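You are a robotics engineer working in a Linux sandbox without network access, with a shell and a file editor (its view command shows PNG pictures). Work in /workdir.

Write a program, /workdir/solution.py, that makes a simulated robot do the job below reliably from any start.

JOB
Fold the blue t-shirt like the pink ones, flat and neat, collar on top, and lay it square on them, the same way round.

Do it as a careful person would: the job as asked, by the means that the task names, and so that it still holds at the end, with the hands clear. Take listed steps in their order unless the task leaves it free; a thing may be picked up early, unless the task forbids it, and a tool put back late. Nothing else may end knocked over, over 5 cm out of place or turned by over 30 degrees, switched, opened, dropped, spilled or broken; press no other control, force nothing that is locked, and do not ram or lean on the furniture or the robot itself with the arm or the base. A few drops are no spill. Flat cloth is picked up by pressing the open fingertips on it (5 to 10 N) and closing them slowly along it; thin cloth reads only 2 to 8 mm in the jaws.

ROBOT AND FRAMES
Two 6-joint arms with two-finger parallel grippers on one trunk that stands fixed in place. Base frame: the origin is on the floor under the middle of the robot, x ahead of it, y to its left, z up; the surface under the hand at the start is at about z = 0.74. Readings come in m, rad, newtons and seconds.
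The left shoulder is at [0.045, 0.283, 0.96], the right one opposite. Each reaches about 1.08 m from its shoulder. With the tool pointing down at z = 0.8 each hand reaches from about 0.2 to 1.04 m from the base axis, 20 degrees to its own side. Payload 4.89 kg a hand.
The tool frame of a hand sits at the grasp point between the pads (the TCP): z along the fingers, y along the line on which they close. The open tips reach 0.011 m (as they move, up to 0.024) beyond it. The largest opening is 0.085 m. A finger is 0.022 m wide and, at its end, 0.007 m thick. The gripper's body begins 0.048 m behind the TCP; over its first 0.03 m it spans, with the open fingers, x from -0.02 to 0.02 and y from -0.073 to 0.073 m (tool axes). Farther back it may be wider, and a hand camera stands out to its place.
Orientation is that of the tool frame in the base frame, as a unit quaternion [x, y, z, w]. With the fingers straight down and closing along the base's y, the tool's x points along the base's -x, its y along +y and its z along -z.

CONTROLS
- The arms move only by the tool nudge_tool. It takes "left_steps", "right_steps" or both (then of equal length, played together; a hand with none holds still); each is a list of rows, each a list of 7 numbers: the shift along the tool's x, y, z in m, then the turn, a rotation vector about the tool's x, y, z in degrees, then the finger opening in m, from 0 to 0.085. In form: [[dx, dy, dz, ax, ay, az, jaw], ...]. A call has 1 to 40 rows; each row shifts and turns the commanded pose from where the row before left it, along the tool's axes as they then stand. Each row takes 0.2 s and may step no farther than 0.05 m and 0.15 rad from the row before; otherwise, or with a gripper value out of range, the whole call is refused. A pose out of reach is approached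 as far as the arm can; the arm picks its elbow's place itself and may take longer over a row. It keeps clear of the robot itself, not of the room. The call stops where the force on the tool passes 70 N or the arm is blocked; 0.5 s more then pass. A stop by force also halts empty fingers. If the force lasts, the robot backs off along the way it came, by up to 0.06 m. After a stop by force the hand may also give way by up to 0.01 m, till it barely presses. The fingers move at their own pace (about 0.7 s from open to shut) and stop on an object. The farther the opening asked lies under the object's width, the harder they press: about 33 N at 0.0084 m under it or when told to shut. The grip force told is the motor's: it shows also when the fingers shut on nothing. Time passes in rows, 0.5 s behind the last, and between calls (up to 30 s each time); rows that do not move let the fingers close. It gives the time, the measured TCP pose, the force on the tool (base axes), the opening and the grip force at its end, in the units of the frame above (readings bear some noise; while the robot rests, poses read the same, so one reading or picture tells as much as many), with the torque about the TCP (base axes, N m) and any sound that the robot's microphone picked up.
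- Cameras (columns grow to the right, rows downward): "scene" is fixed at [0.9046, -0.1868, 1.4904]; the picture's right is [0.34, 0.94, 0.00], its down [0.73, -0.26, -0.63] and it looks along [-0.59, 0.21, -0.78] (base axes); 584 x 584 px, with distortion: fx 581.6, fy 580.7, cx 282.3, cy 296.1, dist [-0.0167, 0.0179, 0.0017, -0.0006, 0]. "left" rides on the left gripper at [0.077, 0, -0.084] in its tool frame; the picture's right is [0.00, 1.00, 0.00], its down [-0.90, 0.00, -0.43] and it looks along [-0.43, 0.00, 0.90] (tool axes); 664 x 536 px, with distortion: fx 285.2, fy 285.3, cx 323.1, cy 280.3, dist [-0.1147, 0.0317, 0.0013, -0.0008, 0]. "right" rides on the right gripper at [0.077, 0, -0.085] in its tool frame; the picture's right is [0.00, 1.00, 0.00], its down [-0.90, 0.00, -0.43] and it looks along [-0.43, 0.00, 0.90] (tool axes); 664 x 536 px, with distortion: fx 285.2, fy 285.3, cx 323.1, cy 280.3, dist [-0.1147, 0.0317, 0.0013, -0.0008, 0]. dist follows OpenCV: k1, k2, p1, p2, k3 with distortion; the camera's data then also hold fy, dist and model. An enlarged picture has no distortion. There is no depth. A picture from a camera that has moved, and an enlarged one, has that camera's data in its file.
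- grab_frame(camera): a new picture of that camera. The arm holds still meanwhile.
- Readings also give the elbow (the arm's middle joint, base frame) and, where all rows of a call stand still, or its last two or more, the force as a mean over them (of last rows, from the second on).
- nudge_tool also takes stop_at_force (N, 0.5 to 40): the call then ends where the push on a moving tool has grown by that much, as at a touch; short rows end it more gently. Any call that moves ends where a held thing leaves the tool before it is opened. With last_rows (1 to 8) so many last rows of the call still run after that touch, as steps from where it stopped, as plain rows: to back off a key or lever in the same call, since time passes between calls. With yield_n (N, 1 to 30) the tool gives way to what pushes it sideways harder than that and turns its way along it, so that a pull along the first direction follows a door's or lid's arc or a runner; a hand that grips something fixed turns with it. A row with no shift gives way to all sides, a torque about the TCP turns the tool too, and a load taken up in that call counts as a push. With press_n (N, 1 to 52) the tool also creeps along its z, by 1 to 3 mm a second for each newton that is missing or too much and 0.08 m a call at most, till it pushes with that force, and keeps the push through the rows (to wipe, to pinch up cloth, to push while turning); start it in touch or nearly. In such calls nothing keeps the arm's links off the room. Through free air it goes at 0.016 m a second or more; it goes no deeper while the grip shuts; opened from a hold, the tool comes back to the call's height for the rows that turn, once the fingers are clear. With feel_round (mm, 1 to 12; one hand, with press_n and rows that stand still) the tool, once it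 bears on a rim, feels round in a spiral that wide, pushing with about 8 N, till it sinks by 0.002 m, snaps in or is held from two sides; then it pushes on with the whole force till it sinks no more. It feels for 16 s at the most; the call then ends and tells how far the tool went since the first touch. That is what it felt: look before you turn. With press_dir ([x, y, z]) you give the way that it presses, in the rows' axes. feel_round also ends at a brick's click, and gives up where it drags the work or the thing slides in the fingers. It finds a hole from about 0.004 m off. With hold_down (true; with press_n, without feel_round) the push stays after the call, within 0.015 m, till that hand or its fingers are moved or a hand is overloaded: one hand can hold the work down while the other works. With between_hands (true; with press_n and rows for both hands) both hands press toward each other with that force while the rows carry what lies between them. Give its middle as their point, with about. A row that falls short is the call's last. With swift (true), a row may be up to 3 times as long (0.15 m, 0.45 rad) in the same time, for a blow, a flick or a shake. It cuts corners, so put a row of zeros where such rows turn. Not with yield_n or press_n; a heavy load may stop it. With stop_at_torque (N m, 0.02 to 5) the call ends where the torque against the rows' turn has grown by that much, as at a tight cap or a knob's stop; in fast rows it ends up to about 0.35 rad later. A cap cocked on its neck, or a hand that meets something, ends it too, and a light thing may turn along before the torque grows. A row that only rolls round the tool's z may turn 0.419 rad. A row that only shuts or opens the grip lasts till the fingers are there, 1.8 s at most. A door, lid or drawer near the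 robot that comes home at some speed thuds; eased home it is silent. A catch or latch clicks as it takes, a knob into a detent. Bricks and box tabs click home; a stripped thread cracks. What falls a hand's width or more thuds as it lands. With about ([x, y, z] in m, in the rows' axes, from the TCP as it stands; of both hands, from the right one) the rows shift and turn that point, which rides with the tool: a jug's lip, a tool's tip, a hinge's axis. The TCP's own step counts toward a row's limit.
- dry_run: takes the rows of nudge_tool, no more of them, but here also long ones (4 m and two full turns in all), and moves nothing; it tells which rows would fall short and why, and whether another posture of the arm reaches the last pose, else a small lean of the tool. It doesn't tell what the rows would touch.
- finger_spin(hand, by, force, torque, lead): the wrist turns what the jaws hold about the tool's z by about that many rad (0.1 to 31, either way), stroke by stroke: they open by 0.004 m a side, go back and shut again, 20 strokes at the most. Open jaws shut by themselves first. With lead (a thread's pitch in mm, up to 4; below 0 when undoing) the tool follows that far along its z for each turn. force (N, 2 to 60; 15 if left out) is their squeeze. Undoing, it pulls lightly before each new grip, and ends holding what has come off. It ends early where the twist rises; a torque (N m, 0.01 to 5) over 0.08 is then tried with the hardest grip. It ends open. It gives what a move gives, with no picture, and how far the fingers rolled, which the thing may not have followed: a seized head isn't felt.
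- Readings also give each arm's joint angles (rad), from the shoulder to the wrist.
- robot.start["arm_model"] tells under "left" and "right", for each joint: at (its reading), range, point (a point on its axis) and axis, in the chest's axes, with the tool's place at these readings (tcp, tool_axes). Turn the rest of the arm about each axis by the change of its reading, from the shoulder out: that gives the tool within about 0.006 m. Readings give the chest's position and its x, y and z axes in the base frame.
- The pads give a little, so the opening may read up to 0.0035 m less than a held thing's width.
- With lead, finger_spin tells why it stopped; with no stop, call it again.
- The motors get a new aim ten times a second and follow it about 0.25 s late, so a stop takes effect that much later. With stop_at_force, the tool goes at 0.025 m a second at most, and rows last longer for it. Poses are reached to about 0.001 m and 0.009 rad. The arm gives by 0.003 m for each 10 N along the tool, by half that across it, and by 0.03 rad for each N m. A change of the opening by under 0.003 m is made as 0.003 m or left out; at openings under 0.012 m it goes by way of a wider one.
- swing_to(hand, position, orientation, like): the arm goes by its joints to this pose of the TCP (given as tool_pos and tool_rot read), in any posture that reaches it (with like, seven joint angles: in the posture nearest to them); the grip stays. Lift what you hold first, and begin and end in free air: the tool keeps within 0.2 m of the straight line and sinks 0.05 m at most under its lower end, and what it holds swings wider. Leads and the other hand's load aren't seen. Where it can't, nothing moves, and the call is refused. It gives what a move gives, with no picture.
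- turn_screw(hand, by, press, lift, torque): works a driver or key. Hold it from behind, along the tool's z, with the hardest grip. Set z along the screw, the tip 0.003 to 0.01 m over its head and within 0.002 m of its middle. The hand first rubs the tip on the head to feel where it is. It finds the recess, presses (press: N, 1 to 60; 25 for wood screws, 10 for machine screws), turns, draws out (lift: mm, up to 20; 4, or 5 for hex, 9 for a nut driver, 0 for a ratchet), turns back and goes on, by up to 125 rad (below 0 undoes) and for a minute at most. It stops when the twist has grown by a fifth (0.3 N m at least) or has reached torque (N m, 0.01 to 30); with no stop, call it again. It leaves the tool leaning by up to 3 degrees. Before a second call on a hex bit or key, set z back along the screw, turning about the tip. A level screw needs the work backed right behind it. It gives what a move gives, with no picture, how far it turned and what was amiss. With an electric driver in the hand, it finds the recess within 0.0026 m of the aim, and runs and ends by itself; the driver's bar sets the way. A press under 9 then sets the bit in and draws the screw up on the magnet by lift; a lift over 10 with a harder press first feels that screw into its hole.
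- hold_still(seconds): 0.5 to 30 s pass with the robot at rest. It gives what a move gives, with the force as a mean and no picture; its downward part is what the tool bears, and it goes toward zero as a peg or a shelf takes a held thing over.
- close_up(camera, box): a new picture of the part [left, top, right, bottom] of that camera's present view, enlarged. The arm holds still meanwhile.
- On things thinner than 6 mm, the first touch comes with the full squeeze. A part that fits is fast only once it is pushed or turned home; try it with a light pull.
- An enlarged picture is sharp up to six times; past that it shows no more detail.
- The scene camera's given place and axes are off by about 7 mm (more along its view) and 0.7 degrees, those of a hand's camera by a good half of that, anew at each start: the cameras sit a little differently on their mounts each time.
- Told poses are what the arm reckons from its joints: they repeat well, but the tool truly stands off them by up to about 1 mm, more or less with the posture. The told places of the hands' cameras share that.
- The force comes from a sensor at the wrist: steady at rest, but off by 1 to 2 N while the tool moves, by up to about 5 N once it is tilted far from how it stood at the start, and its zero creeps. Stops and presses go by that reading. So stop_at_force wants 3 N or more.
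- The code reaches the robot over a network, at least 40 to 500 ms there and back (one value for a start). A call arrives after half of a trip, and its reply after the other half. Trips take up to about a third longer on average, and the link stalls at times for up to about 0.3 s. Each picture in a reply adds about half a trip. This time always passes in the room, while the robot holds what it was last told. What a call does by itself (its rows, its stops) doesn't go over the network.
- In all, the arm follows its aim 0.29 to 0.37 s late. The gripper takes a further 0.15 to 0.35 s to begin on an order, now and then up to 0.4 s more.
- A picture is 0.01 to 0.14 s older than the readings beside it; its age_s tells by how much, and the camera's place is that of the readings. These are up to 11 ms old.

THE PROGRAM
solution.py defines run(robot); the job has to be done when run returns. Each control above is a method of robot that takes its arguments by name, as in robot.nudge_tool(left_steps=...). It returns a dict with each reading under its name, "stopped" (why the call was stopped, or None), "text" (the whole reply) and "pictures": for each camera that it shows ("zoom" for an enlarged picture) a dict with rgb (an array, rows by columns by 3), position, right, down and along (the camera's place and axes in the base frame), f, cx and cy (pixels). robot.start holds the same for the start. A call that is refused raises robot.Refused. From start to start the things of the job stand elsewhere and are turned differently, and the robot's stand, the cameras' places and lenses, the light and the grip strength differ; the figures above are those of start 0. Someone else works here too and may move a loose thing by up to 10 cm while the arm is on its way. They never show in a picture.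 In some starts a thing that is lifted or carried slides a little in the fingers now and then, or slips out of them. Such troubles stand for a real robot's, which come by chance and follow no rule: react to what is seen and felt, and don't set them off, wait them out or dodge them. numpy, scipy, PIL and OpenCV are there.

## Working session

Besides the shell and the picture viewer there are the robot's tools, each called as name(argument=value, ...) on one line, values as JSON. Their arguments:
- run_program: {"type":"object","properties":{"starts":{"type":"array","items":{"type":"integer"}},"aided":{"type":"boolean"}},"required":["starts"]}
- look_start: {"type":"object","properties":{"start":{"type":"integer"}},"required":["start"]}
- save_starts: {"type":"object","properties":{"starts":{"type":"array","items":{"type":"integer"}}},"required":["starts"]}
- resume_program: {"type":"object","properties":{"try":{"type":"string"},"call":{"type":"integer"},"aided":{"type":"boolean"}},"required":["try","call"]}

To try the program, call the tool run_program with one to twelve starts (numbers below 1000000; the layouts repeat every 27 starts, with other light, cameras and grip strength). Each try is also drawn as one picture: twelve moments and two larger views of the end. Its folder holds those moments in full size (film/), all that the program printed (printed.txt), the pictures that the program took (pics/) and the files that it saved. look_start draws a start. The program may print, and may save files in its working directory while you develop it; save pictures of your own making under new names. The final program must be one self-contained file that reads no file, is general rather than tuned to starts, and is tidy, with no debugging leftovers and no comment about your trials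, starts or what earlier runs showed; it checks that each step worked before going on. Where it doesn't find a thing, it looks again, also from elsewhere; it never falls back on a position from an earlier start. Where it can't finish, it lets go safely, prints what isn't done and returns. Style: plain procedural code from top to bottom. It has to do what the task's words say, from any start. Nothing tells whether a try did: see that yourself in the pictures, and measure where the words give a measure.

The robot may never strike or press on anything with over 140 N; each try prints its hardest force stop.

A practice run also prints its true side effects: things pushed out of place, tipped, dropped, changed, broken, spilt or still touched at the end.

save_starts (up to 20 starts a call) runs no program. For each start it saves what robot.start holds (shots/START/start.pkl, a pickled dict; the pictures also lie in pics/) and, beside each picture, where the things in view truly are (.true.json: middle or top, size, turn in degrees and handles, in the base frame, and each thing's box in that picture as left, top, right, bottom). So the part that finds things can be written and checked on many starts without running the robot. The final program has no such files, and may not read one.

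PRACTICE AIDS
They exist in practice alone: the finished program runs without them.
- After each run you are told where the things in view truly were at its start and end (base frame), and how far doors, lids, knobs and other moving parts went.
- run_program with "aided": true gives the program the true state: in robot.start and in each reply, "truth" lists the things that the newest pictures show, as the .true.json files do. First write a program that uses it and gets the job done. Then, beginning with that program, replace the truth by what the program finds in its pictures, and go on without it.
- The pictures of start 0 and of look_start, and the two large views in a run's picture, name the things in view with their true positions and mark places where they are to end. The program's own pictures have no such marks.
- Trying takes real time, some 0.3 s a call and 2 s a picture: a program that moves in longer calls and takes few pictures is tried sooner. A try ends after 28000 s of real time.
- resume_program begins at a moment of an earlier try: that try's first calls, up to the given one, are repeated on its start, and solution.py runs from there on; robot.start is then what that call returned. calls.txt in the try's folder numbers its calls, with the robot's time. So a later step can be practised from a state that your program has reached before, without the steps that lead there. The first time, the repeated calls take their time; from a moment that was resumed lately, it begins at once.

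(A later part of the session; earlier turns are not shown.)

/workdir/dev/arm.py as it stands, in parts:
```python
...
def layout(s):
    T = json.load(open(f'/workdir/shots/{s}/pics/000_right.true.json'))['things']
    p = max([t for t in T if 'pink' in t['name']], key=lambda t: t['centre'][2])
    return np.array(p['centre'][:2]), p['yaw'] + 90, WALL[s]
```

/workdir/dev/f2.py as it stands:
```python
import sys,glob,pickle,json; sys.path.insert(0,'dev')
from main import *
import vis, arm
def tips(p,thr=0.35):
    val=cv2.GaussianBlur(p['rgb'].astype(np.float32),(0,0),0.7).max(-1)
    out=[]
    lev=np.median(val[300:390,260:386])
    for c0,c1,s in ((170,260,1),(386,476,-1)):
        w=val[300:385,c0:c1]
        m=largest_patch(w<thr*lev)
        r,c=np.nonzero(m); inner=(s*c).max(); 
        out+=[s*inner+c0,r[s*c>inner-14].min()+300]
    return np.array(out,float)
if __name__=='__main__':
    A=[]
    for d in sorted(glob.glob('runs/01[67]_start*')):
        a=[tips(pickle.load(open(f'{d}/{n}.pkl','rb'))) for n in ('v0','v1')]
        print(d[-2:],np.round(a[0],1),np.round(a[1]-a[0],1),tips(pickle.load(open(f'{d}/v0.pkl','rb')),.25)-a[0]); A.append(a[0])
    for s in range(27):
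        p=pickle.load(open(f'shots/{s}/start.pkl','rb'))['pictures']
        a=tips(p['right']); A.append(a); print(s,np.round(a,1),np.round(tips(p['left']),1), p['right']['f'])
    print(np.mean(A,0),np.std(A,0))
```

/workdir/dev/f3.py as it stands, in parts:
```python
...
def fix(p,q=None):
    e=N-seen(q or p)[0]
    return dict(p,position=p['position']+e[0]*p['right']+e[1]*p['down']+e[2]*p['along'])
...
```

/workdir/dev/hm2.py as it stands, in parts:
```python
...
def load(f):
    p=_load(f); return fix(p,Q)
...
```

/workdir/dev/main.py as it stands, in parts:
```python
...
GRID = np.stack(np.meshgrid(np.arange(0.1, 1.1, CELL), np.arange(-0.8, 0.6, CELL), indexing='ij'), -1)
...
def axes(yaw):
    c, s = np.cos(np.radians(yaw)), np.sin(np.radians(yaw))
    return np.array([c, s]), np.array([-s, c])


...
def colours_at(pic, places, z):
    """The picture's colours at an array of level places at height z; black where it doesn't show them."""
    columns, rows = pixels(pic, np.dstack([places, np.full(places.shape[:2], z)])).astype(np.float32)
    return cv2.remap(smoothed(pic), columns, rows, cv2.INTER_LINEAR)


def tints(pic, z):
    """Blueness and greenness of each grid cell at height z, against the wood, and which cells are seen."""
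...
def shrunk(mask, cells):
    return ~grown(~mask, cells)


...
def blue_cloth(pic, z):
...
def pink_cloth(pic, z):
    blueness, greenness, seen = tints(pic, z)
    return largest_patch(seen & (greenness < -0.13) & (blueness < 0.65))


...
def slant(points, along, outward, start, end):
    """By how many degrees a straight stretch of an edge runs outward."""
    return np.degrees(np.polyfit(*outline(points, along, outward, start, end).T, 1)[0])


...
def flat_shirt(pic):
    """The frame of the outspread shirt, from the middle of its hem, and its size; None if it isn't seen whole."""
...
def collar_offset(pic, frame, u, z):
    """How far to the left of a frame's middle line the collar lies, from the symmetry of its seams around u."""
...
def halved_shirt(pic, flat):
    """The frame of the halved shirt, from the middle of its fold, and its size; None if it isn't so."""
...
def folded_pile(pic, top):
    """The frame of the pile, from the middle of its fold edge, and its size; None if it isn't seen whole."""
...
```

View /workdir/dev/m.png

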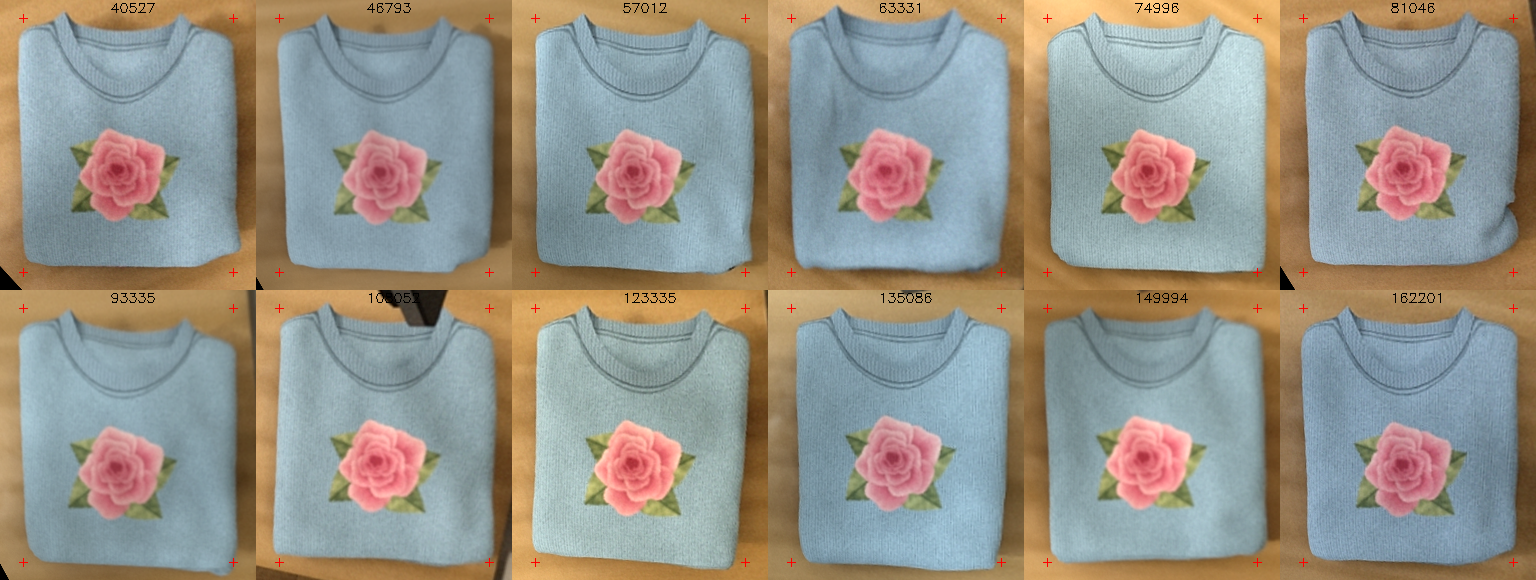

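View /workdir/runs/037_start63331/film.png

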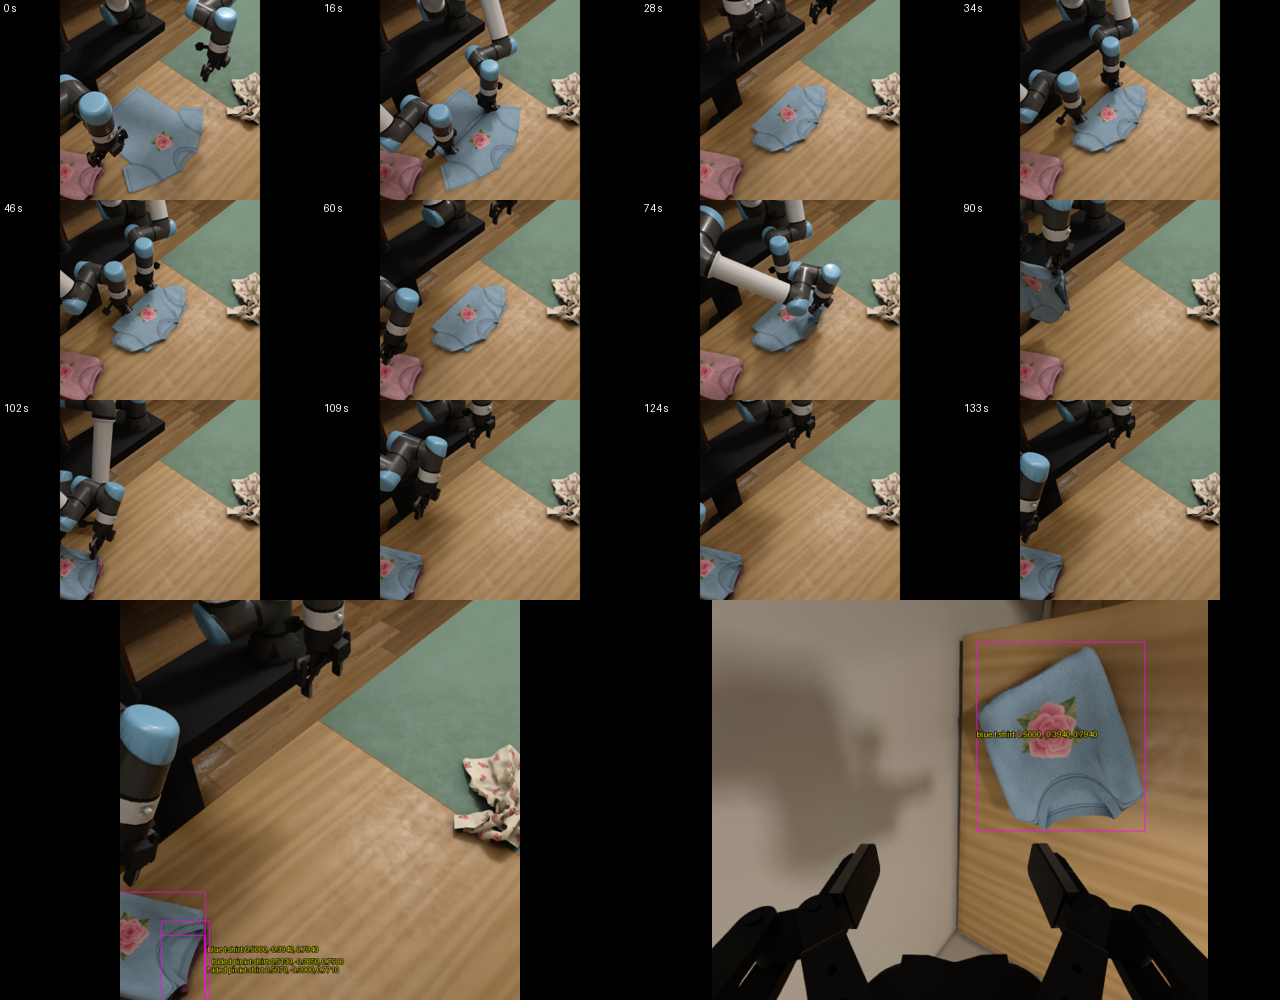

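```bash
cd /workdir; ls runs/037_start81046/pics runs/037_start81046/film; python3 - <<'E'
import glob,cv2,numpy as np
d='runs/037_start81046'
fs=sorted(glob.glob(d+'/pics/*_right.png'))
a=cv2.imread(fs[-1]); print(fs[-1],a.shape)
a=cv2.resize(a[20:330,280:560],None,fx=3,fy=3,interpolation=cv2.INTER_CUBIC)
cv2.imwrite('dev/z.png',a)
E
```

```text
runs/037_start81046/film:
00_0s.png
01_15s.png
02_27s.png
03_33s.png
04_45s.png
05_60s.png
06_74s.png
07_90s.png
08_102s.png
09_108s.png
10_124s.png
11_133s.png

runs/037_start81046/pics:
000_left.json
000_left.png
000_right.json
000_right.png
000_scene.json
000_scene.png
002_right.json
002_right.png
004_right.json
004_right.png
009_left.json
009_left.png
010_right.json
010_right.png
018_right.json
018_right.png
041_right.json
041_right.png
048_right.json
048_right.png
050_right.json
050_right.png
055_left.json
055_left.png
056_right.json
056_right.png
062_right.json
062_right.png
090_right.json
090_right.png
runs/037_start81046/pics/090_right.png (536, 664, 3)
```

View /workdir/dev/z.png

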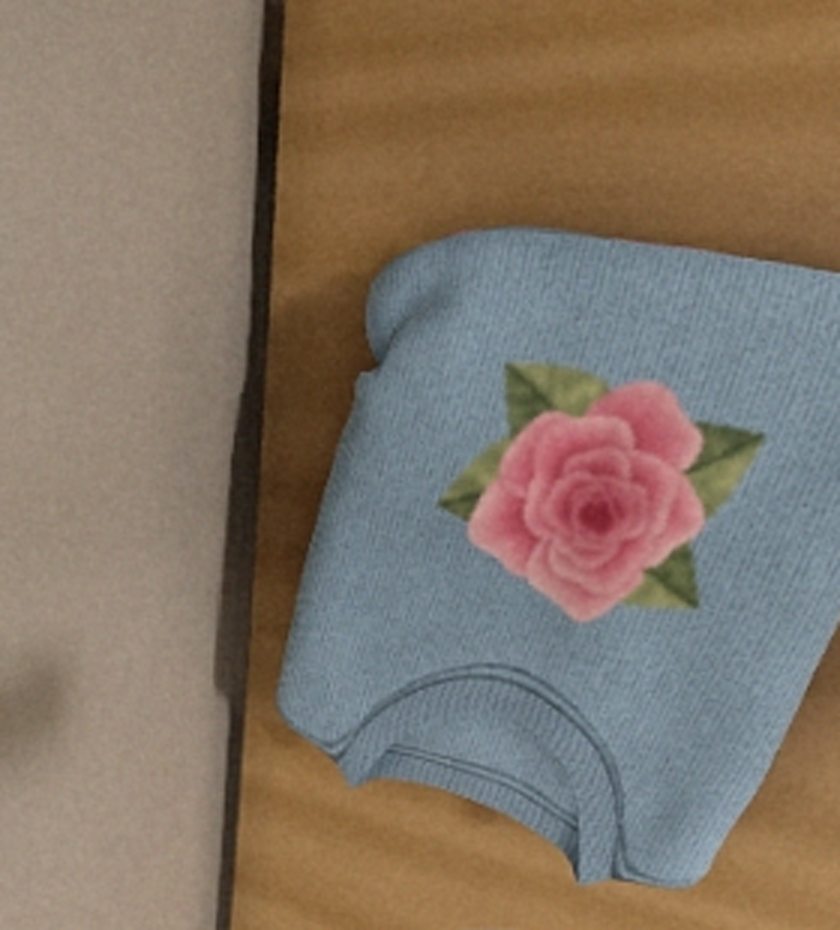

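run_program(starts=[270001,297003,324004,351006,378007,405008,432010,459011,486013,513014,540018,567020])

```text
start 270001: the program ran to its end; ended at 129 s after 71 calls; force stops 0; side effects: none; picture: runs/038_start270001/film.png
truly, at the start (base frame, m): blue t-shirt middle [0.598, -0.014, 0.742], its own corners (two of the hem, then the upper outer ends) [[0.352, 0.13, 0.742], [0.383, -0.201, 0.742], [0.735, -0.255, 0.743], [0.689, 0.247, 0.743]], the middle of its top edge [0.8, 0.004, 0.742], 100% lying open; folded pink t-shirt middle [0.495, -0.443, 0.771], turned -94.0 degrees; folded pink t-shirt middle [0.505, -0.444, 0.75], turned -96.0 degrees; floral cloth middle [0.844, 0.425, 0.766], its own corners [[0.887, 0.38, 0.74], [0.797, 0.286, 0.758], [0.712, 0.505, 0.74], [0.859, 0.607, 0.74]], 29% lying open
truly, at the end (base frame, m): blue t-shirt middle [0.482, -0.441, 0.794], its own corners (two of the hem, then the upper outer ends) [[0.579, -0.415, 0.783], [0.56, -0.446, 0.783], [0.512, -0.389, 0.782], [0.509, -0.486, 0.791]], the middle of its top edge [0.598, -0.454, 0.784], 28% lying open; folded pink t-shirt middle [0.495, -0.443, 0.771], turned -94.0 degrees; folded pink t-shirt middle [0.505, -0.444, 0.75], turned -96.0 degrees
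The blue shirt lies folded on the pile.

start 297003: the program ran to its end; ended at 137 s after 71 calls; force stops 0; side effects: none; picture: runs/038_start297003/film.png
truly, at the start (base frame, m): blue t-shirt middle [0.646, -0.078, 0.742], its own corners (two of the hem, then the upper outer ends) [[0.384, 0.034, 0.742], [0.456, -0.291, 0.742], [0.813, -0.299, 0.743], [0.703, 0.194, 0.743]], the middle of its top edge [0.844, -0.033, 0.742], 100% lying open; folded pink t-shirt middle [0.545, -0.451, 0.771], turned -103.0 degrees; folded pink t-shirt middle [0.554, -0.452, 0.75], turned -105.0 degrees; floral cloth middle [0.844, 0.375, 0.766], its own corners [[0.887, 0.33, 0.74], [0.797, 0.236, 0.758], [0.712, 0.455, 0.74], [0.859, 0.557, 0.74]], 29% lying open
truly, at the end (base frame, m): blue t-shirt middle [0.532, -0.445, 0.794], its own corners (two of the hem, then the upper outer ends) [[0.628, -0.453, 0.783], [0.607, -0.462, 0.783], [0.564, -0.392, 0.782], [0.555, -0.493, 0.791]], the middle of its top edge [0.643, -0.484, 0.783], 28% lying open; folded pink t-shirt middle [0.545, -0.451, 0.771], turned -103.0 degrees; folded pink t-shirt middle [0.554, -0.452, 0.75], turned -105.0 degrees
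The blue shirt lies folded on the pile.

start 324004: the program ran to its end; ended at 137 s after 71 calls; force stops 0; side effects: none; picture: runs/038_start324004/film.png
truly, at the start (base frame, m): blue t-shirt middle [0.6, -0.007, 0.742], its own corners (two of the hem, then the upper outer ends) [[0.347, 0.125, 0.742], [0.394, -0.205, 0.742], [0.749, -0.241, 0.743], [0.678, 0.259, 0.743]], the middle of its top edge [0.801, 0.021, 0.742], 100% lying open; folded pink t-shirt middle [0.503, -0.404, 0.771], turned -95.0 degrees; folded pink t-shirt middle [0.513, -0.405, 0.75], turned -97.0 degrees; floral cloth middle [0.844, 0.425, 0.766], its own corners [[0.887, 0.38, 0.74], [0.797, 0.286, 0.758], [0.712, 0.505, 0.74], [0.859, 0.607, 0.74]], 29% lying open
truly, at the end (base frame, m): blue t-shirt middle [0.493, -0.407, 0.793], its own corners (two of the hem, then the upper outer ends) [[0.597, -0.398, 0.783], [0.586, -0.435, 0.783], [0.522, -0.366, 0.783], [0.516, -0.425, 0.789]], the middle of its top edge [0.608, -0.411, 0.791], 28% lying open; folded pink t-shirt middle [0.504, -0.404, 0.771], turned -95.0 degrees; folded pink t-shirt middle [0.513, -0.405, 0.75], turned -97.0 degrees
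The blue shirt lies folded on the pile.

start 351006: the program ran to its end; ended at 136 s after 71 calls; force stops 0; side effects: none; picture: runs/038_start351006/film.png
truly, at the start (base frame, m): blue t-shirt middle [0.667, -0.022, 0.742], its own corners (two of the hem, then the upper outer ends) [[0.408, 0.098, 0.742], [0.471, -0.229, 0.742], [0.826, -0.248, 0.743], [0.732, 0.248, 0.743]], the middle of its top edge [0.866, 0.016, 0.742], 100% lying open; folded pink t-shirt middle [0.537, -0.416, 0.771], turned -96.0 degrees; folded pink t-shirt middle [0.547, -0.418, 0.75], turned -98.0 degrees
truly, at the end (base frame, m): blue t-shirt middle [0.525, -0.417, 0.792], its own corners (two of the hem, then the upper outer ends) [[0.627, -0.4, 0.783], [0.61, -0.444, 0.783], [0.554, -0.379, 0.783], [0.547, -0.464, 0.791]], the middle of its top edge [0.64, -0.426, 0.787], 29% lying open; folded pink t-shirt middle [0.537, -0.416, 0.771], turned -96.0 degrees; folded pink t-shirt middle [0.547, -0.419, 0.75], turned -98.0 degrees
The blue shirt lies folded on the pile.

start 378007: the program ran to its end; ended at 121 s after 71 calls; force stops 0; side effects: none; picture: runs/038_start378007/film.png
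truly, at the start (base frame, m): blue t-shirt middle [0.61, -0.028, 0.742], its own corners (two of the hem, then the upper outer ends) [[0.353, 0.096, 0.742], [0.411, -0.232, 0.742], [0.766, -0.257, 0.743], [0.68, 0.24, 0.743]], the middle of its top edge [0.81, 0.007, 0.742], 100% lying open; folded pink t-shirt middle [0.538, -0.417, 0.771], turned -104.0 degrees; folded pink t-shirt middle [0.548, -0.418, 0.75], turned -106.0 degrees; floral cloth middle [0.844, 0.425, 0.766], its own corners [[0.887, 0.38, 0.74], [0.797, 0.286, 0.758], [0.712, 0.505, 0.74], [0.859, 0.607, 0.74]], 29% lying open
truly, at the end (base frame, m): blue t-shirt middle [0.529, -0.413, 0.793], its own corners (two of the hem, then the upper outer ends) [[0.641, -0.418, 0.783], [0.613, -0.452, 0.783], [0.562, -0.373, 0.783], [0.541, -0.464, 0.791]], the middle of its top edge [0.637, -0.44, 0.788], 27% lying open; folded pink t-shirt middle [0.538, -0.417, 0.771], turned -104.0 degrees; folded pink t-shirt middle [0.548, -0.418, 0.75], turned -106.0 degrees
The blue shirt lies folded on the pile.

start 405008: the program ran to its end; ended at 128 s after 71 calls; force stops 0; side effects: none; picture: runs/038_start405008/film.png
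truly, at the start (base frame, m): blue t-shirt middle [0.631, -0.012, 0.742], its own corners (two of the hem, then the upper outer ends) [[0.375, 0.114, 0.742], [0.431, -0.215, 0.742], [0.786, -0.241, 0.743], [0.702, 0.256, 0.743]], the middle of its top edge [0.831, 0.022, 0.742], 100% lying open; folded pink t-shirt middle [0.54, -0.411, 0.771], turned -85.0 degrees; folded pink t-shirt middle [0.552, -0.403, 0.75], turned -88.0 degrees; floral cloth middle [0.844, 0.425, 0.766], its own corners [[0.887, 0.381, 0.74], [0.797, 0.287, 0.758], [0.712, 0.505, 0.74], [0.859, 0.607, 0.74]], 29% lying open
truly, at the end (base frame, m): blue t-shirt middle [0.532, -0.412, 0.792], its own corners (two of the hem, then the upper outer ends) [[0.634, -0.384, 0.783], [0.623, -0.42, 0.783], [0.552, -0.367, 0.783], [0.561, -0.46, 0.791]], the middle of its top edge [0.645, -0.4, 0.786], 28% lying open; folded pink t-shirt middle [0.54, -0.411, 0.771], turned -85.0 degrees; folded pink t-shirt middle [0.552, -0.403, 0.75], turned -88.0 degrees
The blue shirt lies folded on the pile.

start 432010: the program ran to its end; ended at 143 s after 71 calls; force stops 0; side effects: none; picture: runs/038_start432010/film.png
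truly, at the start (base frame, m): blue t-shirt middle [0.663, -0.075, 0.742], its own corners (two of the hem, then the upper outer ends) [[0.4, 0.036, 0.742], [0.474, -0.289, 0.742], [0.831, -0.296, 0.743], [0.719, 0.196, 0.743]], the middle of its top edge [0.861, -0.03, 0.742], 100% lying open; folded pink t-shirt middle [0.531, -0.451, 0.771], turned -84.0 degrees; folded pink t-shirt middle [0.543, -0.442, 0.75], turned -87.0 degrees; floral cloth middle [0.894, 0.375, 0.766], its own corners [[0.937, 0.331, 0.74], [0.847, 0.237, 0.758], [0.762, 0.455, 0.74], [0.909, 0.557, 0.74]], 29% lying open
truly, at the end (base frame, m): blue t-shirt middle [0.521, -0.455, 0.792], its own corners (two of the hem, then the upper outer ends) [[0.62, -0.421, 0.783], [0.615, -0.469, 0.783], [0.541, -0.412, 0.782], [0.563, -0.501, 0.791]], the middle of its top edge [0.634, -0.439, 0.79], 28% lying open; folded pink t-shirt middle [0.531, -0.451, 0.771], turned -84.0 degrees; folded pink t-shirt middle [0.543, -0.442, 0.75], turned -87.0 degrees
The blue shirt lies folded on the pile.

start 459011: the program ran to its end; ended at 131 s after 71 calls; force stops 0; side effects: none; picture: runs/038_start459011/film.png
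truly, at the start (base frame, m): blue t-shirt middle [0.631, -0.022, 0.742], its own corners (two of the hem, then the upper outer ends) [[0.386, 0.124, 0.742], [0.414, -0.208, 0.742], [0.767, -0.264, 0.743], [0.724, 0.239, 0.743]], the middle of its top edge [0.833, -0.006, 0.742], 100% lying open; folded pink t-shirt middle [0.51, -0.353, 0.771], turned -99.0 degrees; folded pink t-shirt middle [0.519, -0.356, 0.75], turned -101.0 degrees; floral cloth middle [0.844, 0.425, 0.766], its own corners [[0.887, 0.38, 0.74], [0.797, 0.286, 0.758], [0.712, 0.505, 0.74], [0.859, 0.607, 0.74]], 29% lying open
truly, at the end (base frame, m): blue t-shirt middle [0.501, -0.355, 0.793], its own corners (two of the hem, then the upper outer ends) [[0.608, -0.35, 0.783], [0.585, -0.387, 0.783], [0.526, -0.316, 0.783], [0.528, -0.408, 0.797]], the middle of its top edge [0.612, -0.369, 0.787], 28% lying open; folded pink t-shirt middle [0.51, -0.353, 0.771], turned -99.0 degrees; folded pink t-shirt middle [0.519, -0.356, 0.75], turned -101.0 degrees
The blue shirt lies folded on the pile.

start 486013: the program ran to its end; ended at 143 s after 71 calls; force stops 0; side effects: none; picture: runs/038_start486013/film.png
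truly, at the start (base frame, m): blue t-shirt middle [0.604, -0.02, 0.742], its own corners (two of the hem, then the upper outer ends) [[0.354, 0.118, 0.742], [0.394, -0.213, 0.742], [0.748, -0.257, 0.743], [0.688, 0.244, 0.743]], the middle of its top edge [0.806, 0.004, 0.742], 100% lying open; folded pink t-shirt middle [0.502, -0.406, 0.771], turned -98.0 degrees; floral cloth middle [0.844, 0.425, 0.766], its own corners [[0.887, 0.381, 0.74], [0.797, 0.287, 0.758], [0.712, 0.505, 0.74], [0.859, 0.607, 0.74]], 29% lying open; folded pink t-shirt middle [0.511, -0.41, 0.75], turned -100.0 degrees
truly, at the end (base frame, m): blue t-shirt middle [0.489, -0.403, 0.793], its own corners (two of the hem, then the upper outer ends) [[0.602, -0.39, 0.783], [0.571, -0.419, 0.783], [0.522, -0.357, 0.783], [0.513, -0.455, 0.791]], the middle of its top edge [0.602, -0.419, 0.789], 28% lying open; folded pink t-shirt middle [0.502, -0.406, 0.771], turned -98.0 degrees; folded pink t-shirt middle [0.511, -0.41, 0.75], turned -100.0 degrees
The blue shirt lies folded on the pile.

start 513014: the program ran to its end; ended at 121 s after 71 calls; force stops 0; side effects: none; picture: runs/038_start513014/film.png
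truly, at the start (base frame, m): blue t-shirt middle [0.64, -0.028, 0.742], its own corners (two of the hem, then the upper outer ends) [[0.386, 0.102, 0.742], [0.436, -0.227, 0.742], [0.791, -0.26, 0.743], [0.715, 0.238, 0.743]], the middle of its top edge [0.841, 0.002, 0.742], 100% lying open; folded pink t-shirt middle [0.52, -0.418, 0.771], turned -78.0 degrees; folded pink t-shirt middle [0.531, -0.406, 0.75], turned -80.0 degrees; floral cloth middle [0.844, 0.425, 0.766], its own corners [[0.887, 0.38, 0.74], [0.797, 0.286, 0.758], [0.712, 0.505, 0.74], [0.859, 0.607, 0.74]], 29% lying open
truly, at the end (base frame, m): blue t-shirt middle [0.511, -0.421, 0.792], its own corners (two of the hem, then the upper outer ends) [[0.602, -0.369, 0.783], [0.588, -0.409, 0.783], [0.536, -0.362, 0.783], [0.547, -0.459, 0.792]], the middle of its top edge [0.627, -0.397, 0.783], 29% lying open; folded pink t-shirt middle [0.52, -0.418, 0.771], turned -78.0 degrees; folded pink t-shirt middle [0.531, -0.406, 0.75], turned -80.0 degrees
The blue shirt lies folded on the pile.

start 540018: the program ran to its end; ended at 164 s after 71 calls; force stops 0; side effects: none; picture: runs/038_start540018/film.png
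truly, at the start (base frame, m): blue t-shirt middle [0.594, -0.029, 0.742], its own corners (two of the hem, then the upper outer ends) [[0.351, 0.12, 0.742], [0.375, -0.212, 0.742], [0.727, -0.273, 0.743], [0.69, 0.23, 0.743]], the middle of its top edge [0.796, -0.015, 0.742], 100% lying open; floral cloth middle [0.844, 0.425, 0.766], its own corners [[0.887, 0.381, 0.74], [0.797, 0.287, 0.758], [0.712, 0.505, 0.74], [0.859, 0.607, 0.74]], 29% lying open; folded pink t-shirt middle [0.539, -0.44, 0.771], turned -93.0 degrees; folded pink t-shirt middle [0.549, -0.441, 0.75], turned -96.0 degrees
truly, at the end (base frame, m): blue t-shirt middle [0.529, -0.444, 0.793], its own corners (two of the hem, then the upper outer ends) [[0.631, -0.427, 0.783], [0.615, -0.463, 0.783], [0.554, -0.401, 0.783], [0.561, -0.49, 0.791]], the middle of its top edge [0.645, -0.448, 0.789], 28% lying open; folded pink t-shirt middle [0.539, -0.441, 0.771], turned -93.0 degrees; folded pink t-shirt middle [0.549, -0.441, 0.75], turned -96.0 degrees
The blue shirt lies folded on the pile.

start 567020: the program ran to its end; ended at 144 s after 71 calls; force stops 0; side effects: none; picture: runs/038_start567020/film.png
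truly, at the start (base frame, m): blue t-shirt middle [0.649, -0.035, 0.742], its own corners (two of the hem, then the upper outer ends) [[0.402, 0.107, 0.742], [0.436, -0.225, 0.742], [0.789, -0.274, 0.743], [0.736, 0.227, 0.743]], the middle of its top edge [0.851, -0.014, 0.742], 100% lying open; folded pink t-shirt middle [0.582, -0.377, 0.771], turned -88.0 degrees; folded pink t-shirt middle [0.592, -0.372, 0.75], turned -91.0 degrees
truly, at the end (base frame, m): blue t-shirt middle [0.567, -0.379, 0.793], its own corners (two of the hem, then the upper outer ends) [[0.664, -0.343, 0.783], [0.647, -0.375, 0.783], [0.591, -0.323, 0.782], [0.597, -0.423, 0.791]], the middle of its top edge [0.686, -0.379, 0.784], 29% lying open; folded pink t-shirt middle [0.582, -0.377, 0.771], turned -88.0 degrees; folded pink t-shirt middle [0.592, -0.372, 0.75], turned -91.0 degrees
The blue shirt lies folded on the pile.
```

```bash
cd /workdir; python3 dev/ends2.py runs/038_start{270001,297003,324004,351006,378007,405008,432010,459011,486013,513014,540018,567020}
```

```text
270001 beyond: fold 11 collar -2 left -1 right 1 size 238x189 collar off -7
297003 beyond: fold 13 collar -1 left 2 right -3 size 240x188 collar off -10
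324004 beyond: fold 1 collar -0 left -7 right 9 size 230x191 collar off -1
351006 beyond: fold -1 collar -1 left 2 right 7 size 227x198 collar off 2
378007 beyond: fold -6 collar 4 left 4 right 0 size 228x193 collar off 3
405008 beyond: fold -2 collar 1 left 4 right 2 size 228x195 collar off 4
432010 beyond: fold 1 collar 3 left -0 right 9 size 233x198 collar off 0
459011 beyond: fold -2 collar 3 left 1 right 7 size 230x197 collar off 0
486013 beyond: fold 6 collar 1 left 3 right 1 size 237x193 collar off 0
513014 beyond: fold 7 collar 3 left 0 right 2 size 239x192 collar off -3
540018 beyond: fold -0 collar 4 left -3 right 7 size 233x194 collar off -1
567020 beyond: fold 8 collar -1 left -0 right 1 size 237x190 collar off -6
```

View /workdir/dev/m.png

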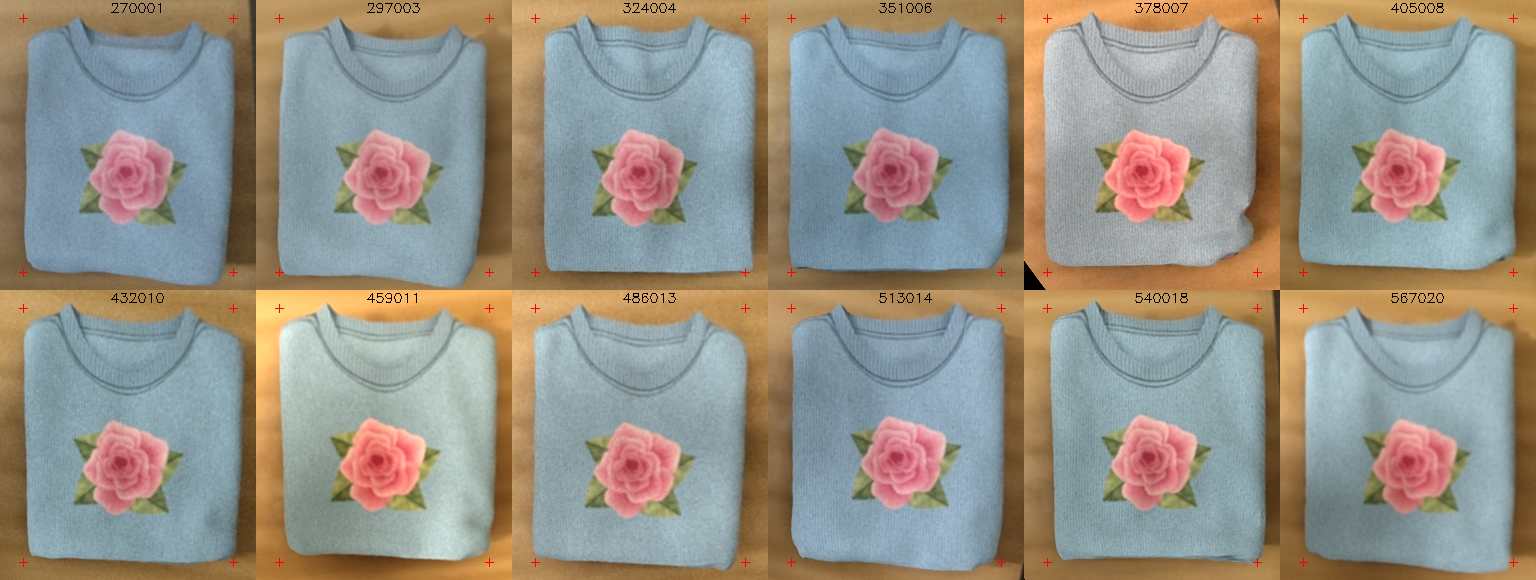

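```bash
cd /workdir; cat dev/hv.py; cat dev/f3.py; sed -n 1,200p runs/038_start297003/calls.txt | cut -c1-110 | head -100
```

```text
import sys,glob,cv2,numpy as np
sys.path.insert(0,'dev'); import vis, main as M
from f3 import fix
ims=[]
for d in sys.argv[1:]:
    fs=sorted(glob.glob(d+'/pics/*_right.png')); q=vis.load(fs[1]); fl=M.flat_shirt(fix(vis.load(fs[2]),q))
    p=fix(vis.load(fs[6]),q); h=M.halved_shirt(p,fl); u,v=M.axes(h['yaw'])
    res=0.0011; A,B=np.meshgrid(np.arange(230,-25,-1)*res,np.arange(255,-255,-1)*res,indexing='ij')
    col,row=vis.project(p,np.dstack([h['origin']+A[...,None]*u+B[...,None]*v,A*0+0.748]))
    im=cv2.remap(np.ascontiguousarray(p['rgb'][...,::-1]),col.astype(np.float32),row.astype(np.float32),cv2.INTER_CUBIC)
    im=np.clip(im*(150/np.median(im[100:200,150:350,0])),0,255).astype(np.uint8)
    cv2.putText(im,d.split('/')[-1]+' L%.0f'%(1e3*h['length']),(4,14),0,.5,(0,0,0)); ims.append(im)
while len(ims)%3: ims.append(ims[0]*0)
cv2.imwrite('dev/m.png',np.vstack([np.hstack(ims[i:i+3]) for i in range(0,len(ims),3)]))
import sys,glob,pickle,json; sys.path.insert(0,'dev')
from main import *
import vis, arm
from f2 import tips
def seen(p):
    t=tips(p).reshape(2,2)
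    K=np.array([[p['f'],0,p['cx']],[0,p['fy'],p['cy']],[0,0,1]])
    r=cv2.undistortPoints(t[:,None],K,np.array(p['dist']))[:,0]
    depth=0.085/(r[1,0]-r[0,0])
    return depth*np.array([*r.mean(0),1]), np.degrees(np.arctan2(*(r[1]-r[0])[::-1]))
S=[seen(pickle.load(open(f'shots/{s}/start.pkl','rb'))['pictures']['right'])[0] for s in range(27)]
S+=[seen(pickle.load(open(d+'/v0.pkl','rb')))[0] for d in sorted(glob.glob('runs/01[67]_start*'))]
N=np.mean(S,0); N[0]=0
def fix(p,q=None):
    e=N-seen(q or p)[0]
    return dict(p,position=p['position']+e[0]*p['right']+e[1]*p['down']+e[2]*p['along'])
if __name__=='__main__':
  print(np.mean(S,0),np.std(S,0))
  for F in (lambda p,q:p,fix):
    R=[]
    for d in sorted(glob.glob('runs/01[67]_start*')):
        s=int(d.split('start')[1]); c,yaw,w=arm.layout(s%27); u,v=axes(yaw); o=c-u*.1145
        row=[]; q=pickle.load(open(f'{d}/v0.pkl','rb'))
        p=F(pickle.load(open(f'{d}/v1.pkl','rb')),q); b=folded_pile(p,0.782); e=b['origin']-o
        row+=[1e3*e@u,1e3*e@v,b['yaw']-yaw,1e3*b['length'],1e3*b['width']]
        f=flat_shirt(F(q,q))
        T=[t for t in json.load(open(f'shots/{s%27}/pics/000_right.true.json'))['things'] if t['name'].startswith('blue')][0]
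        k=np.array(T['own_corners'])[:,:2]; hem=(k[0]+k[1])/2; v=(k[0]-k[1])/np.linalg.norm(k[0]-k[1]); u=np.array([v[1],-v[0]])
        e=f['origin']-hem
        row+=[1e3*e@u,1e3*e@v,f['yaw']-np.degrees(np.arctan2(u[1],u[0])),1e3*f['length'],1e3*f['width'],1e3*f['span'],seen(q)[1]]
        R.append(row); print(s,' '.join('%6.1f'%x for x in row))
    print('  ',' '.join('%6.1f'%x for x in np.mean(R,0))); print('  ',' '.join('%6.1f'%x for x in np.std(R,0)))
1 2.1 s nudge_tool
2 2.3 s grab_frame
3 3.5 s nudge_tool
4 3.7 s grab_frame
5 9.0 s nudge_tool
6 10.4 s nudge_tool
7 11.8 s nudge_tool
8 11.9 s grab_frame
9 12.2 s grab_frame
10 19.0 s nudge_tool
11 25.5 s nudge_tool
12 28.1 s nudge_tool
13 31.6 s nudge_tool
14 31.9 s grab_frame
15 35.6 s nudge_tool
16 37.7 s nudge_tool
17 39.1 s nudge_tool
18 40.1 s nudge_tool
19 41.0 s nudge_tool
20 42.2 s nudge_tool
21 43.6 s nudge_tool
22 44.5 s nudge_tool
23 45.5 s nudge_tool
24 46.6 s nudge_tool
25 48.0 s nudge_tool
26 49.0 s nudge_tool
27 49.9 s nudge_tool
28 51.1 s nudge_tool
29 52.4 s nudge_tool
30 53.4 s nudge_tool
31 56.1 s nudge_tool
32 59.8 s nudge_tool
33 60.0 s grab_frame
34 63.2 s nudge_tool
35 67.8 s nudge_tool
36 68.9 s nudge_tool
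37 70.7 s nudge_tool
38 70.9 s grab_frame
39 73.8 s nudge_tool
40 74.0 s grab_frame
41 77.7 s nudge_tool
42 78.8 s nudge_tool
43 80.2 s nudge_tool
44 80.4 s grab_frame
45 80.7 s grab_frame
46 88.2 s nudge_tool
47 91.0 s nudge_tool
48 93.8 s nudge_tool
49 93.9 s grab_frame
50 95.7 s nudge_tool
51 98.7 s nudge_tool
52 100.8 s nudge_tool
53 102.4 s nudge_tool
54 104.1 s nudge_tool
55 105.9 s nudge_tool
56 108.9 s nudge_tool
57 112.1 s nudge_tool
58 113.8 s nudge_tool
59 116.4 s nudge_tool
60 117.5 s nudge_tool
61 120.1 s nudge_tool
62 121.3 s nudge_tool
63 123.8 s nudge_tool
64 124.8 s nudge_tool
65 127.4 s nudge_tool
66 128.3 s nudge_tool
67 130.9 s nudge_tool
68 131.9 s nudge_tool
69 134.5 s nudge_tool
70 136.4 s nudge_tool
71 136.6 s grab_frame
```

```bash
cd /workdir; cat > dev/an1.py <<'E'
import sys,glob,cv2,numpy as np,json
sys.path.insert(0,'dev'); import vis, arm, main as M
from f3 import fix
print('start lay   L0  Lh   slantTop  | pile yaw, x | fold collar left right | slant fold, left, right | collar off')
for d in sys.argv[1:]:
    s=int(d.split('start')[1]); c,yaw,_=arm.layout(s%27); u,v=M.axes(yaw)
    fs=sorted(glob.glob(d+'/pics/*_right.png')); q=vis.load(fs[1]); fl=M.flat_shirt(fix(vis.load(fs[2]),q))
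    h0=M.halved_shirt(fix(vis.load(fs[4]),q),fl)
    h=M.halved_shirt(fix(vis.load(fs[7]),q),fl)
    p=fix(vis.load(fs[-1]),q)
    P=M.GRID[M.blue_cloth(p,0.794)]-c; U,V=P@u*1e3,P@v*1e3
    print('%7d %2d  %.0f %.0f %5.1f | %5.1f %.2f | %3.0f %3.0f %3.0f %3.0f | %5.1f %5.1f %5.1f | %3.0f'%(s,s%27,1e3*h0['length'],1e3*h['length'],h['yaw']-fl['yaw'],yaw,c[0],-U.min()-114.5,U.max()-114.5,V.max()-94.5,-V.min()-94.5,
      M.slant(P,v,-u,-.07,.07),-M.slant(P,u,v,-.08,.07),M.slant(P,u,-v,-.08,.07),1e3*M.collar_offset(p,dict(origin=c,yaw=yaw),U.max()/1e3-0.055,0.798)))
E
OMP_NUM_THREADS=1 python3 dev/an1.py runs/037_start* runs/038_start* | sort -k4 -n
```

```text
start lay   L0  Lh   slantTop  | pile yaw, x | fold collar left right | slant fold, left, right | collar off
  74996 17  231 232  -0.2 |  31.0 0.53 |   0   5   0   8 |  -2.5  -1.3   0.3 |   0
 324004  4  231 232  -0.1 |  -5.0 0.50 |   1  -0  -7   9 |  -0.8   0.0   0.7 |  -1
  46793  2  233 233  -0.3 |  -7.0 0.58 |  -0   1   1   4 |  -1.3  -3.1   0.6 |   1
  93335 23  229 233   0.4 |  -5.0 0.62 |  10  -4   4   3 |  -3.4  -2.2   0.2 |   2
 108052 25  232 233  -1.4 |  12.0 0.37 |   3   2   6   6 |  -3.9   2.3   1.2 |  -1
 351006  6  231 233  -1.1 |  -6.0 0.54 |  -1  -1   2   7 |   0.3   0.2  -0.3 |   2
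 378007  7  231 233   0.9 | -14.0 0.54 |  -6   4   4   0 |   1.5  -0.8   2.6 |   3
 405008  8  232 233   0.3 |   5.0 0.54 |  -2   1   4   2 |  -2.1   0.7   0.6 |   4
 432010 10  231 233  -0.9 |   6.0 0.53 |   1   3  -0   9 |  -2.5  -1.3   2.1 |   0
  40527  0  233 234  -0.1 | -21.0 0.58 |  -5   4   5   6 |  -0.3  -1.9  -0.6 |   6
  57012 15  233 234   0.3 |  11.0 0.62 |   2   2   0   8 |  -3.6  -0.2   0.5 |  -1
 123335 26  233 234  -0.3 |  -6.0 0.51 |   6   1   3   3 |  -5.4   1.2   3.9 |  -3
 162201 12  233 234   0.1 |   8.0 0.50 |   3  -0   2   4 |  -1.7  -2.5   0.5 |   3
 459011 11  231 234  -0.1 |  -9.0 0.51 |  -2   3   1   7 |  -2.9  -2.1   1.5 |   0
 486013 13  233 234   0.0 |  -8.0 0.50 |   6   1   3   1 |  -3.3   0.7   2.5 |   0
 540018 18  232 234   0.3 |  -4.0 0.54 |  -0   4  -3   7 |  -0.8  -1.6  -0.3 |  -1
 567020 20  232 234  -1.4 |   2.0 0.58 |   8  -1  -0   1 |  -5.6  -0.1   0.0 |  -6
  81046 19  233 235  -0.2 |  -9.0 0.54 |  -6   5  -1   5 |   0.6  -1.6   2.0 |   0
  63331 16  234 236   1.7 |  28.0 0.51 |  -0  11   2   7 |  -1.4  -1.3   2.0 |   4
 149994  9  235 237   1.7 |   1.0 0.45 |  -0  -0   2   7 |   1.8  -2.1  -1.2 |   4
 135086  5  234 238  -0.5 |   4.0 0.47 |   7  -2  -4   7 |  -3.6  -1.2   1.6 |  -3
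 297003  3  238 239   0.3 | -13.0 0.55 |  13  -1   2  -3 |  -5.0   1.3   2.0 | -10
 513014 14  238 239  -0.1 |  12.0 0.52 |   7   3   0   2 |  -4.6   0.3   0.6 |  -3
 270001  1  239 241  -0.2 |  -4.0 0.49 |  11  -2  -1   1 |  -6.1   1.1   2.1 |  -7
```

```bash
cd /workdir; ls shots | wc -l; cat > dev/an2.py <<'E'
import sys,glob,cv2,numpy as np,json
sys.path.insert(0,'dev'); import vis, arm, main as M
from multiprocessing import Pool
def one(d):
    s=int(d.split('start')[1].split('_')[0]); c,yaw,_=arm.layout(s%27); u,v=M.axes(yaw)
    fs=sorted(glob.glob(d+'/pics/*_right.png'))
    if len(fs)<9: return None
    try:
        p=vis.load(fs[1]); b,g,seen=M.tints(p,0.744); m=M.shrunk(M.blue_cloth(p,0.744),4)
        bb,gg=cv2.blur(b,(5,5)),cv2.blur(g,(5,5))
        cloth=m&(bb>0.5*np.median(bb[m]))&(gg>-0.2)
        r=[s,np.percentile(bb[cloth],10),np.median(bb[cloth]),np.percentile(gg[cloth],10),np.percentile(gg[cloth],95)]
        b,g,seen=M.tints(p,0.774); P=M.GRID-c; U,V=P@u,P@v
        k=(abs(U)<0.095)&(abs(V)<0.08)&(np.hypot(U+0.025,V)>0.065)
        r+=[np.percentile(g[k],95),np.percentile(b[k],95)]
        p=vis.load(fs[-1]); b,g,seen=M.tints(p,0.794); bb,gg=cv2.blur(b,(5,5)),cv2.blur(g,(5,5))
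        r+=[np.percentile(bb[k],5),np.percentile(gg[k],5),np.percentile(gg[k],95)]
        return r
    except Exception as e: return None
ds={}
for d in sorted(glob.glob('runs/0[23]*_start*')):
    if int(d[5:8])>=26: ds[d.split('start')[1]]=d
R=np.array([r for r in Pool(6).map(one,list(ds.values())) if r])
print(len(R))
for i,n in enumerate(['blue b p10 (>.62)','blue b med','blue g p10 (>-.16)','blue g p95 (<.03)','pink g p95 (<-.13)','pink b p95 (<.65)','end b p5 (>.62)','end g p5 (>-.16)','end g p95 (<.03)']):
    x=R[:,i+1]; print('%-20s mean %.3f sd %.3f min %.3f (%d) max %.3f (%d)'%(n,x.mean(),x.std(),x.min(),R[x.argmin(),0],x.max(),R[x.argmax(),0]))
E
OMP_NUM_THREADS=1 python3 dev/an2.py
```

```text
27
66
blue b p10 (>.62)    mean 0.886 sd 0.037 min 0.802 (270001) max 0.957 (149994)
blue b med           mean 0.894 sd 0.036 min 0.816 (270001) max 0.965 (149994)
blue g p10 (>-.16)   mean -0.069 sd 0.007 min -0.089 (459011) max -0.052 (67)
blue g p95 (<.03)    mean -0.058 sd 0.006 min -0.074 (123335) max -0.041 (270001)
pink g p95 (<-.13)   mean -0.241 sd 0.033 min -0.275 (149994) max -0.074 (270001)
pink b p95 (<.65)    mean 0.406 sd 0.018 min 0.361 (67) max 0.443 (57)
end b p5 (>.62)      mean 0.891 sd 0.085 min 0.443 (73) max 0.988 (123335)
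end g p5 (>-.16)     mean -0.071 sd 0.008 min -0.092 (123335) max -0.050 (270001)
end g p95 (<.03)     mean -0.059 sd 0.007 min -0.080 (123335) max -0.040 (270001)
```

```bash
cd /workdir; python3 - <<'E'
import sys,glob,cv2,numpy as np
sys.path.insert(0,'dev'); import vis, arm, main as M
d='runs/038_start270001'
fs=sorted(glob.glob(d+'/pics/*_right.png'))
p=vis.load(fs[1])
rgb=M.colours_at(p,M.GRID,0.774)[...,::-1].astype(np.uint8).copy()
m=M.pink_cloth(p,0.774); b,g,seen=M.tints(p,0.774)
o=rgb.copy(); o[g<-0.13]=(255,0,255)
a=cv2.imread(fs[1]); 
crop=lambda x: cv2.resize(x[100:300,80:280][::-1,::-1],(536,536),interpolation=cv2.INTER_NEAREST)
cv2.imwrite('dev/z.png',np.hstack([a,crop(rgb),crop(o)]))
print(M.folded_pile(p,0.78))
E
```

```text
{'origin': array([ 0.37023801, -0.43486619]), 'yaw': np.float64(-4.34323444438384), 'length': np.float64(0.21878761676674657), 'width': np.float64(0.19334191494516872), 'top': 0.78}
```

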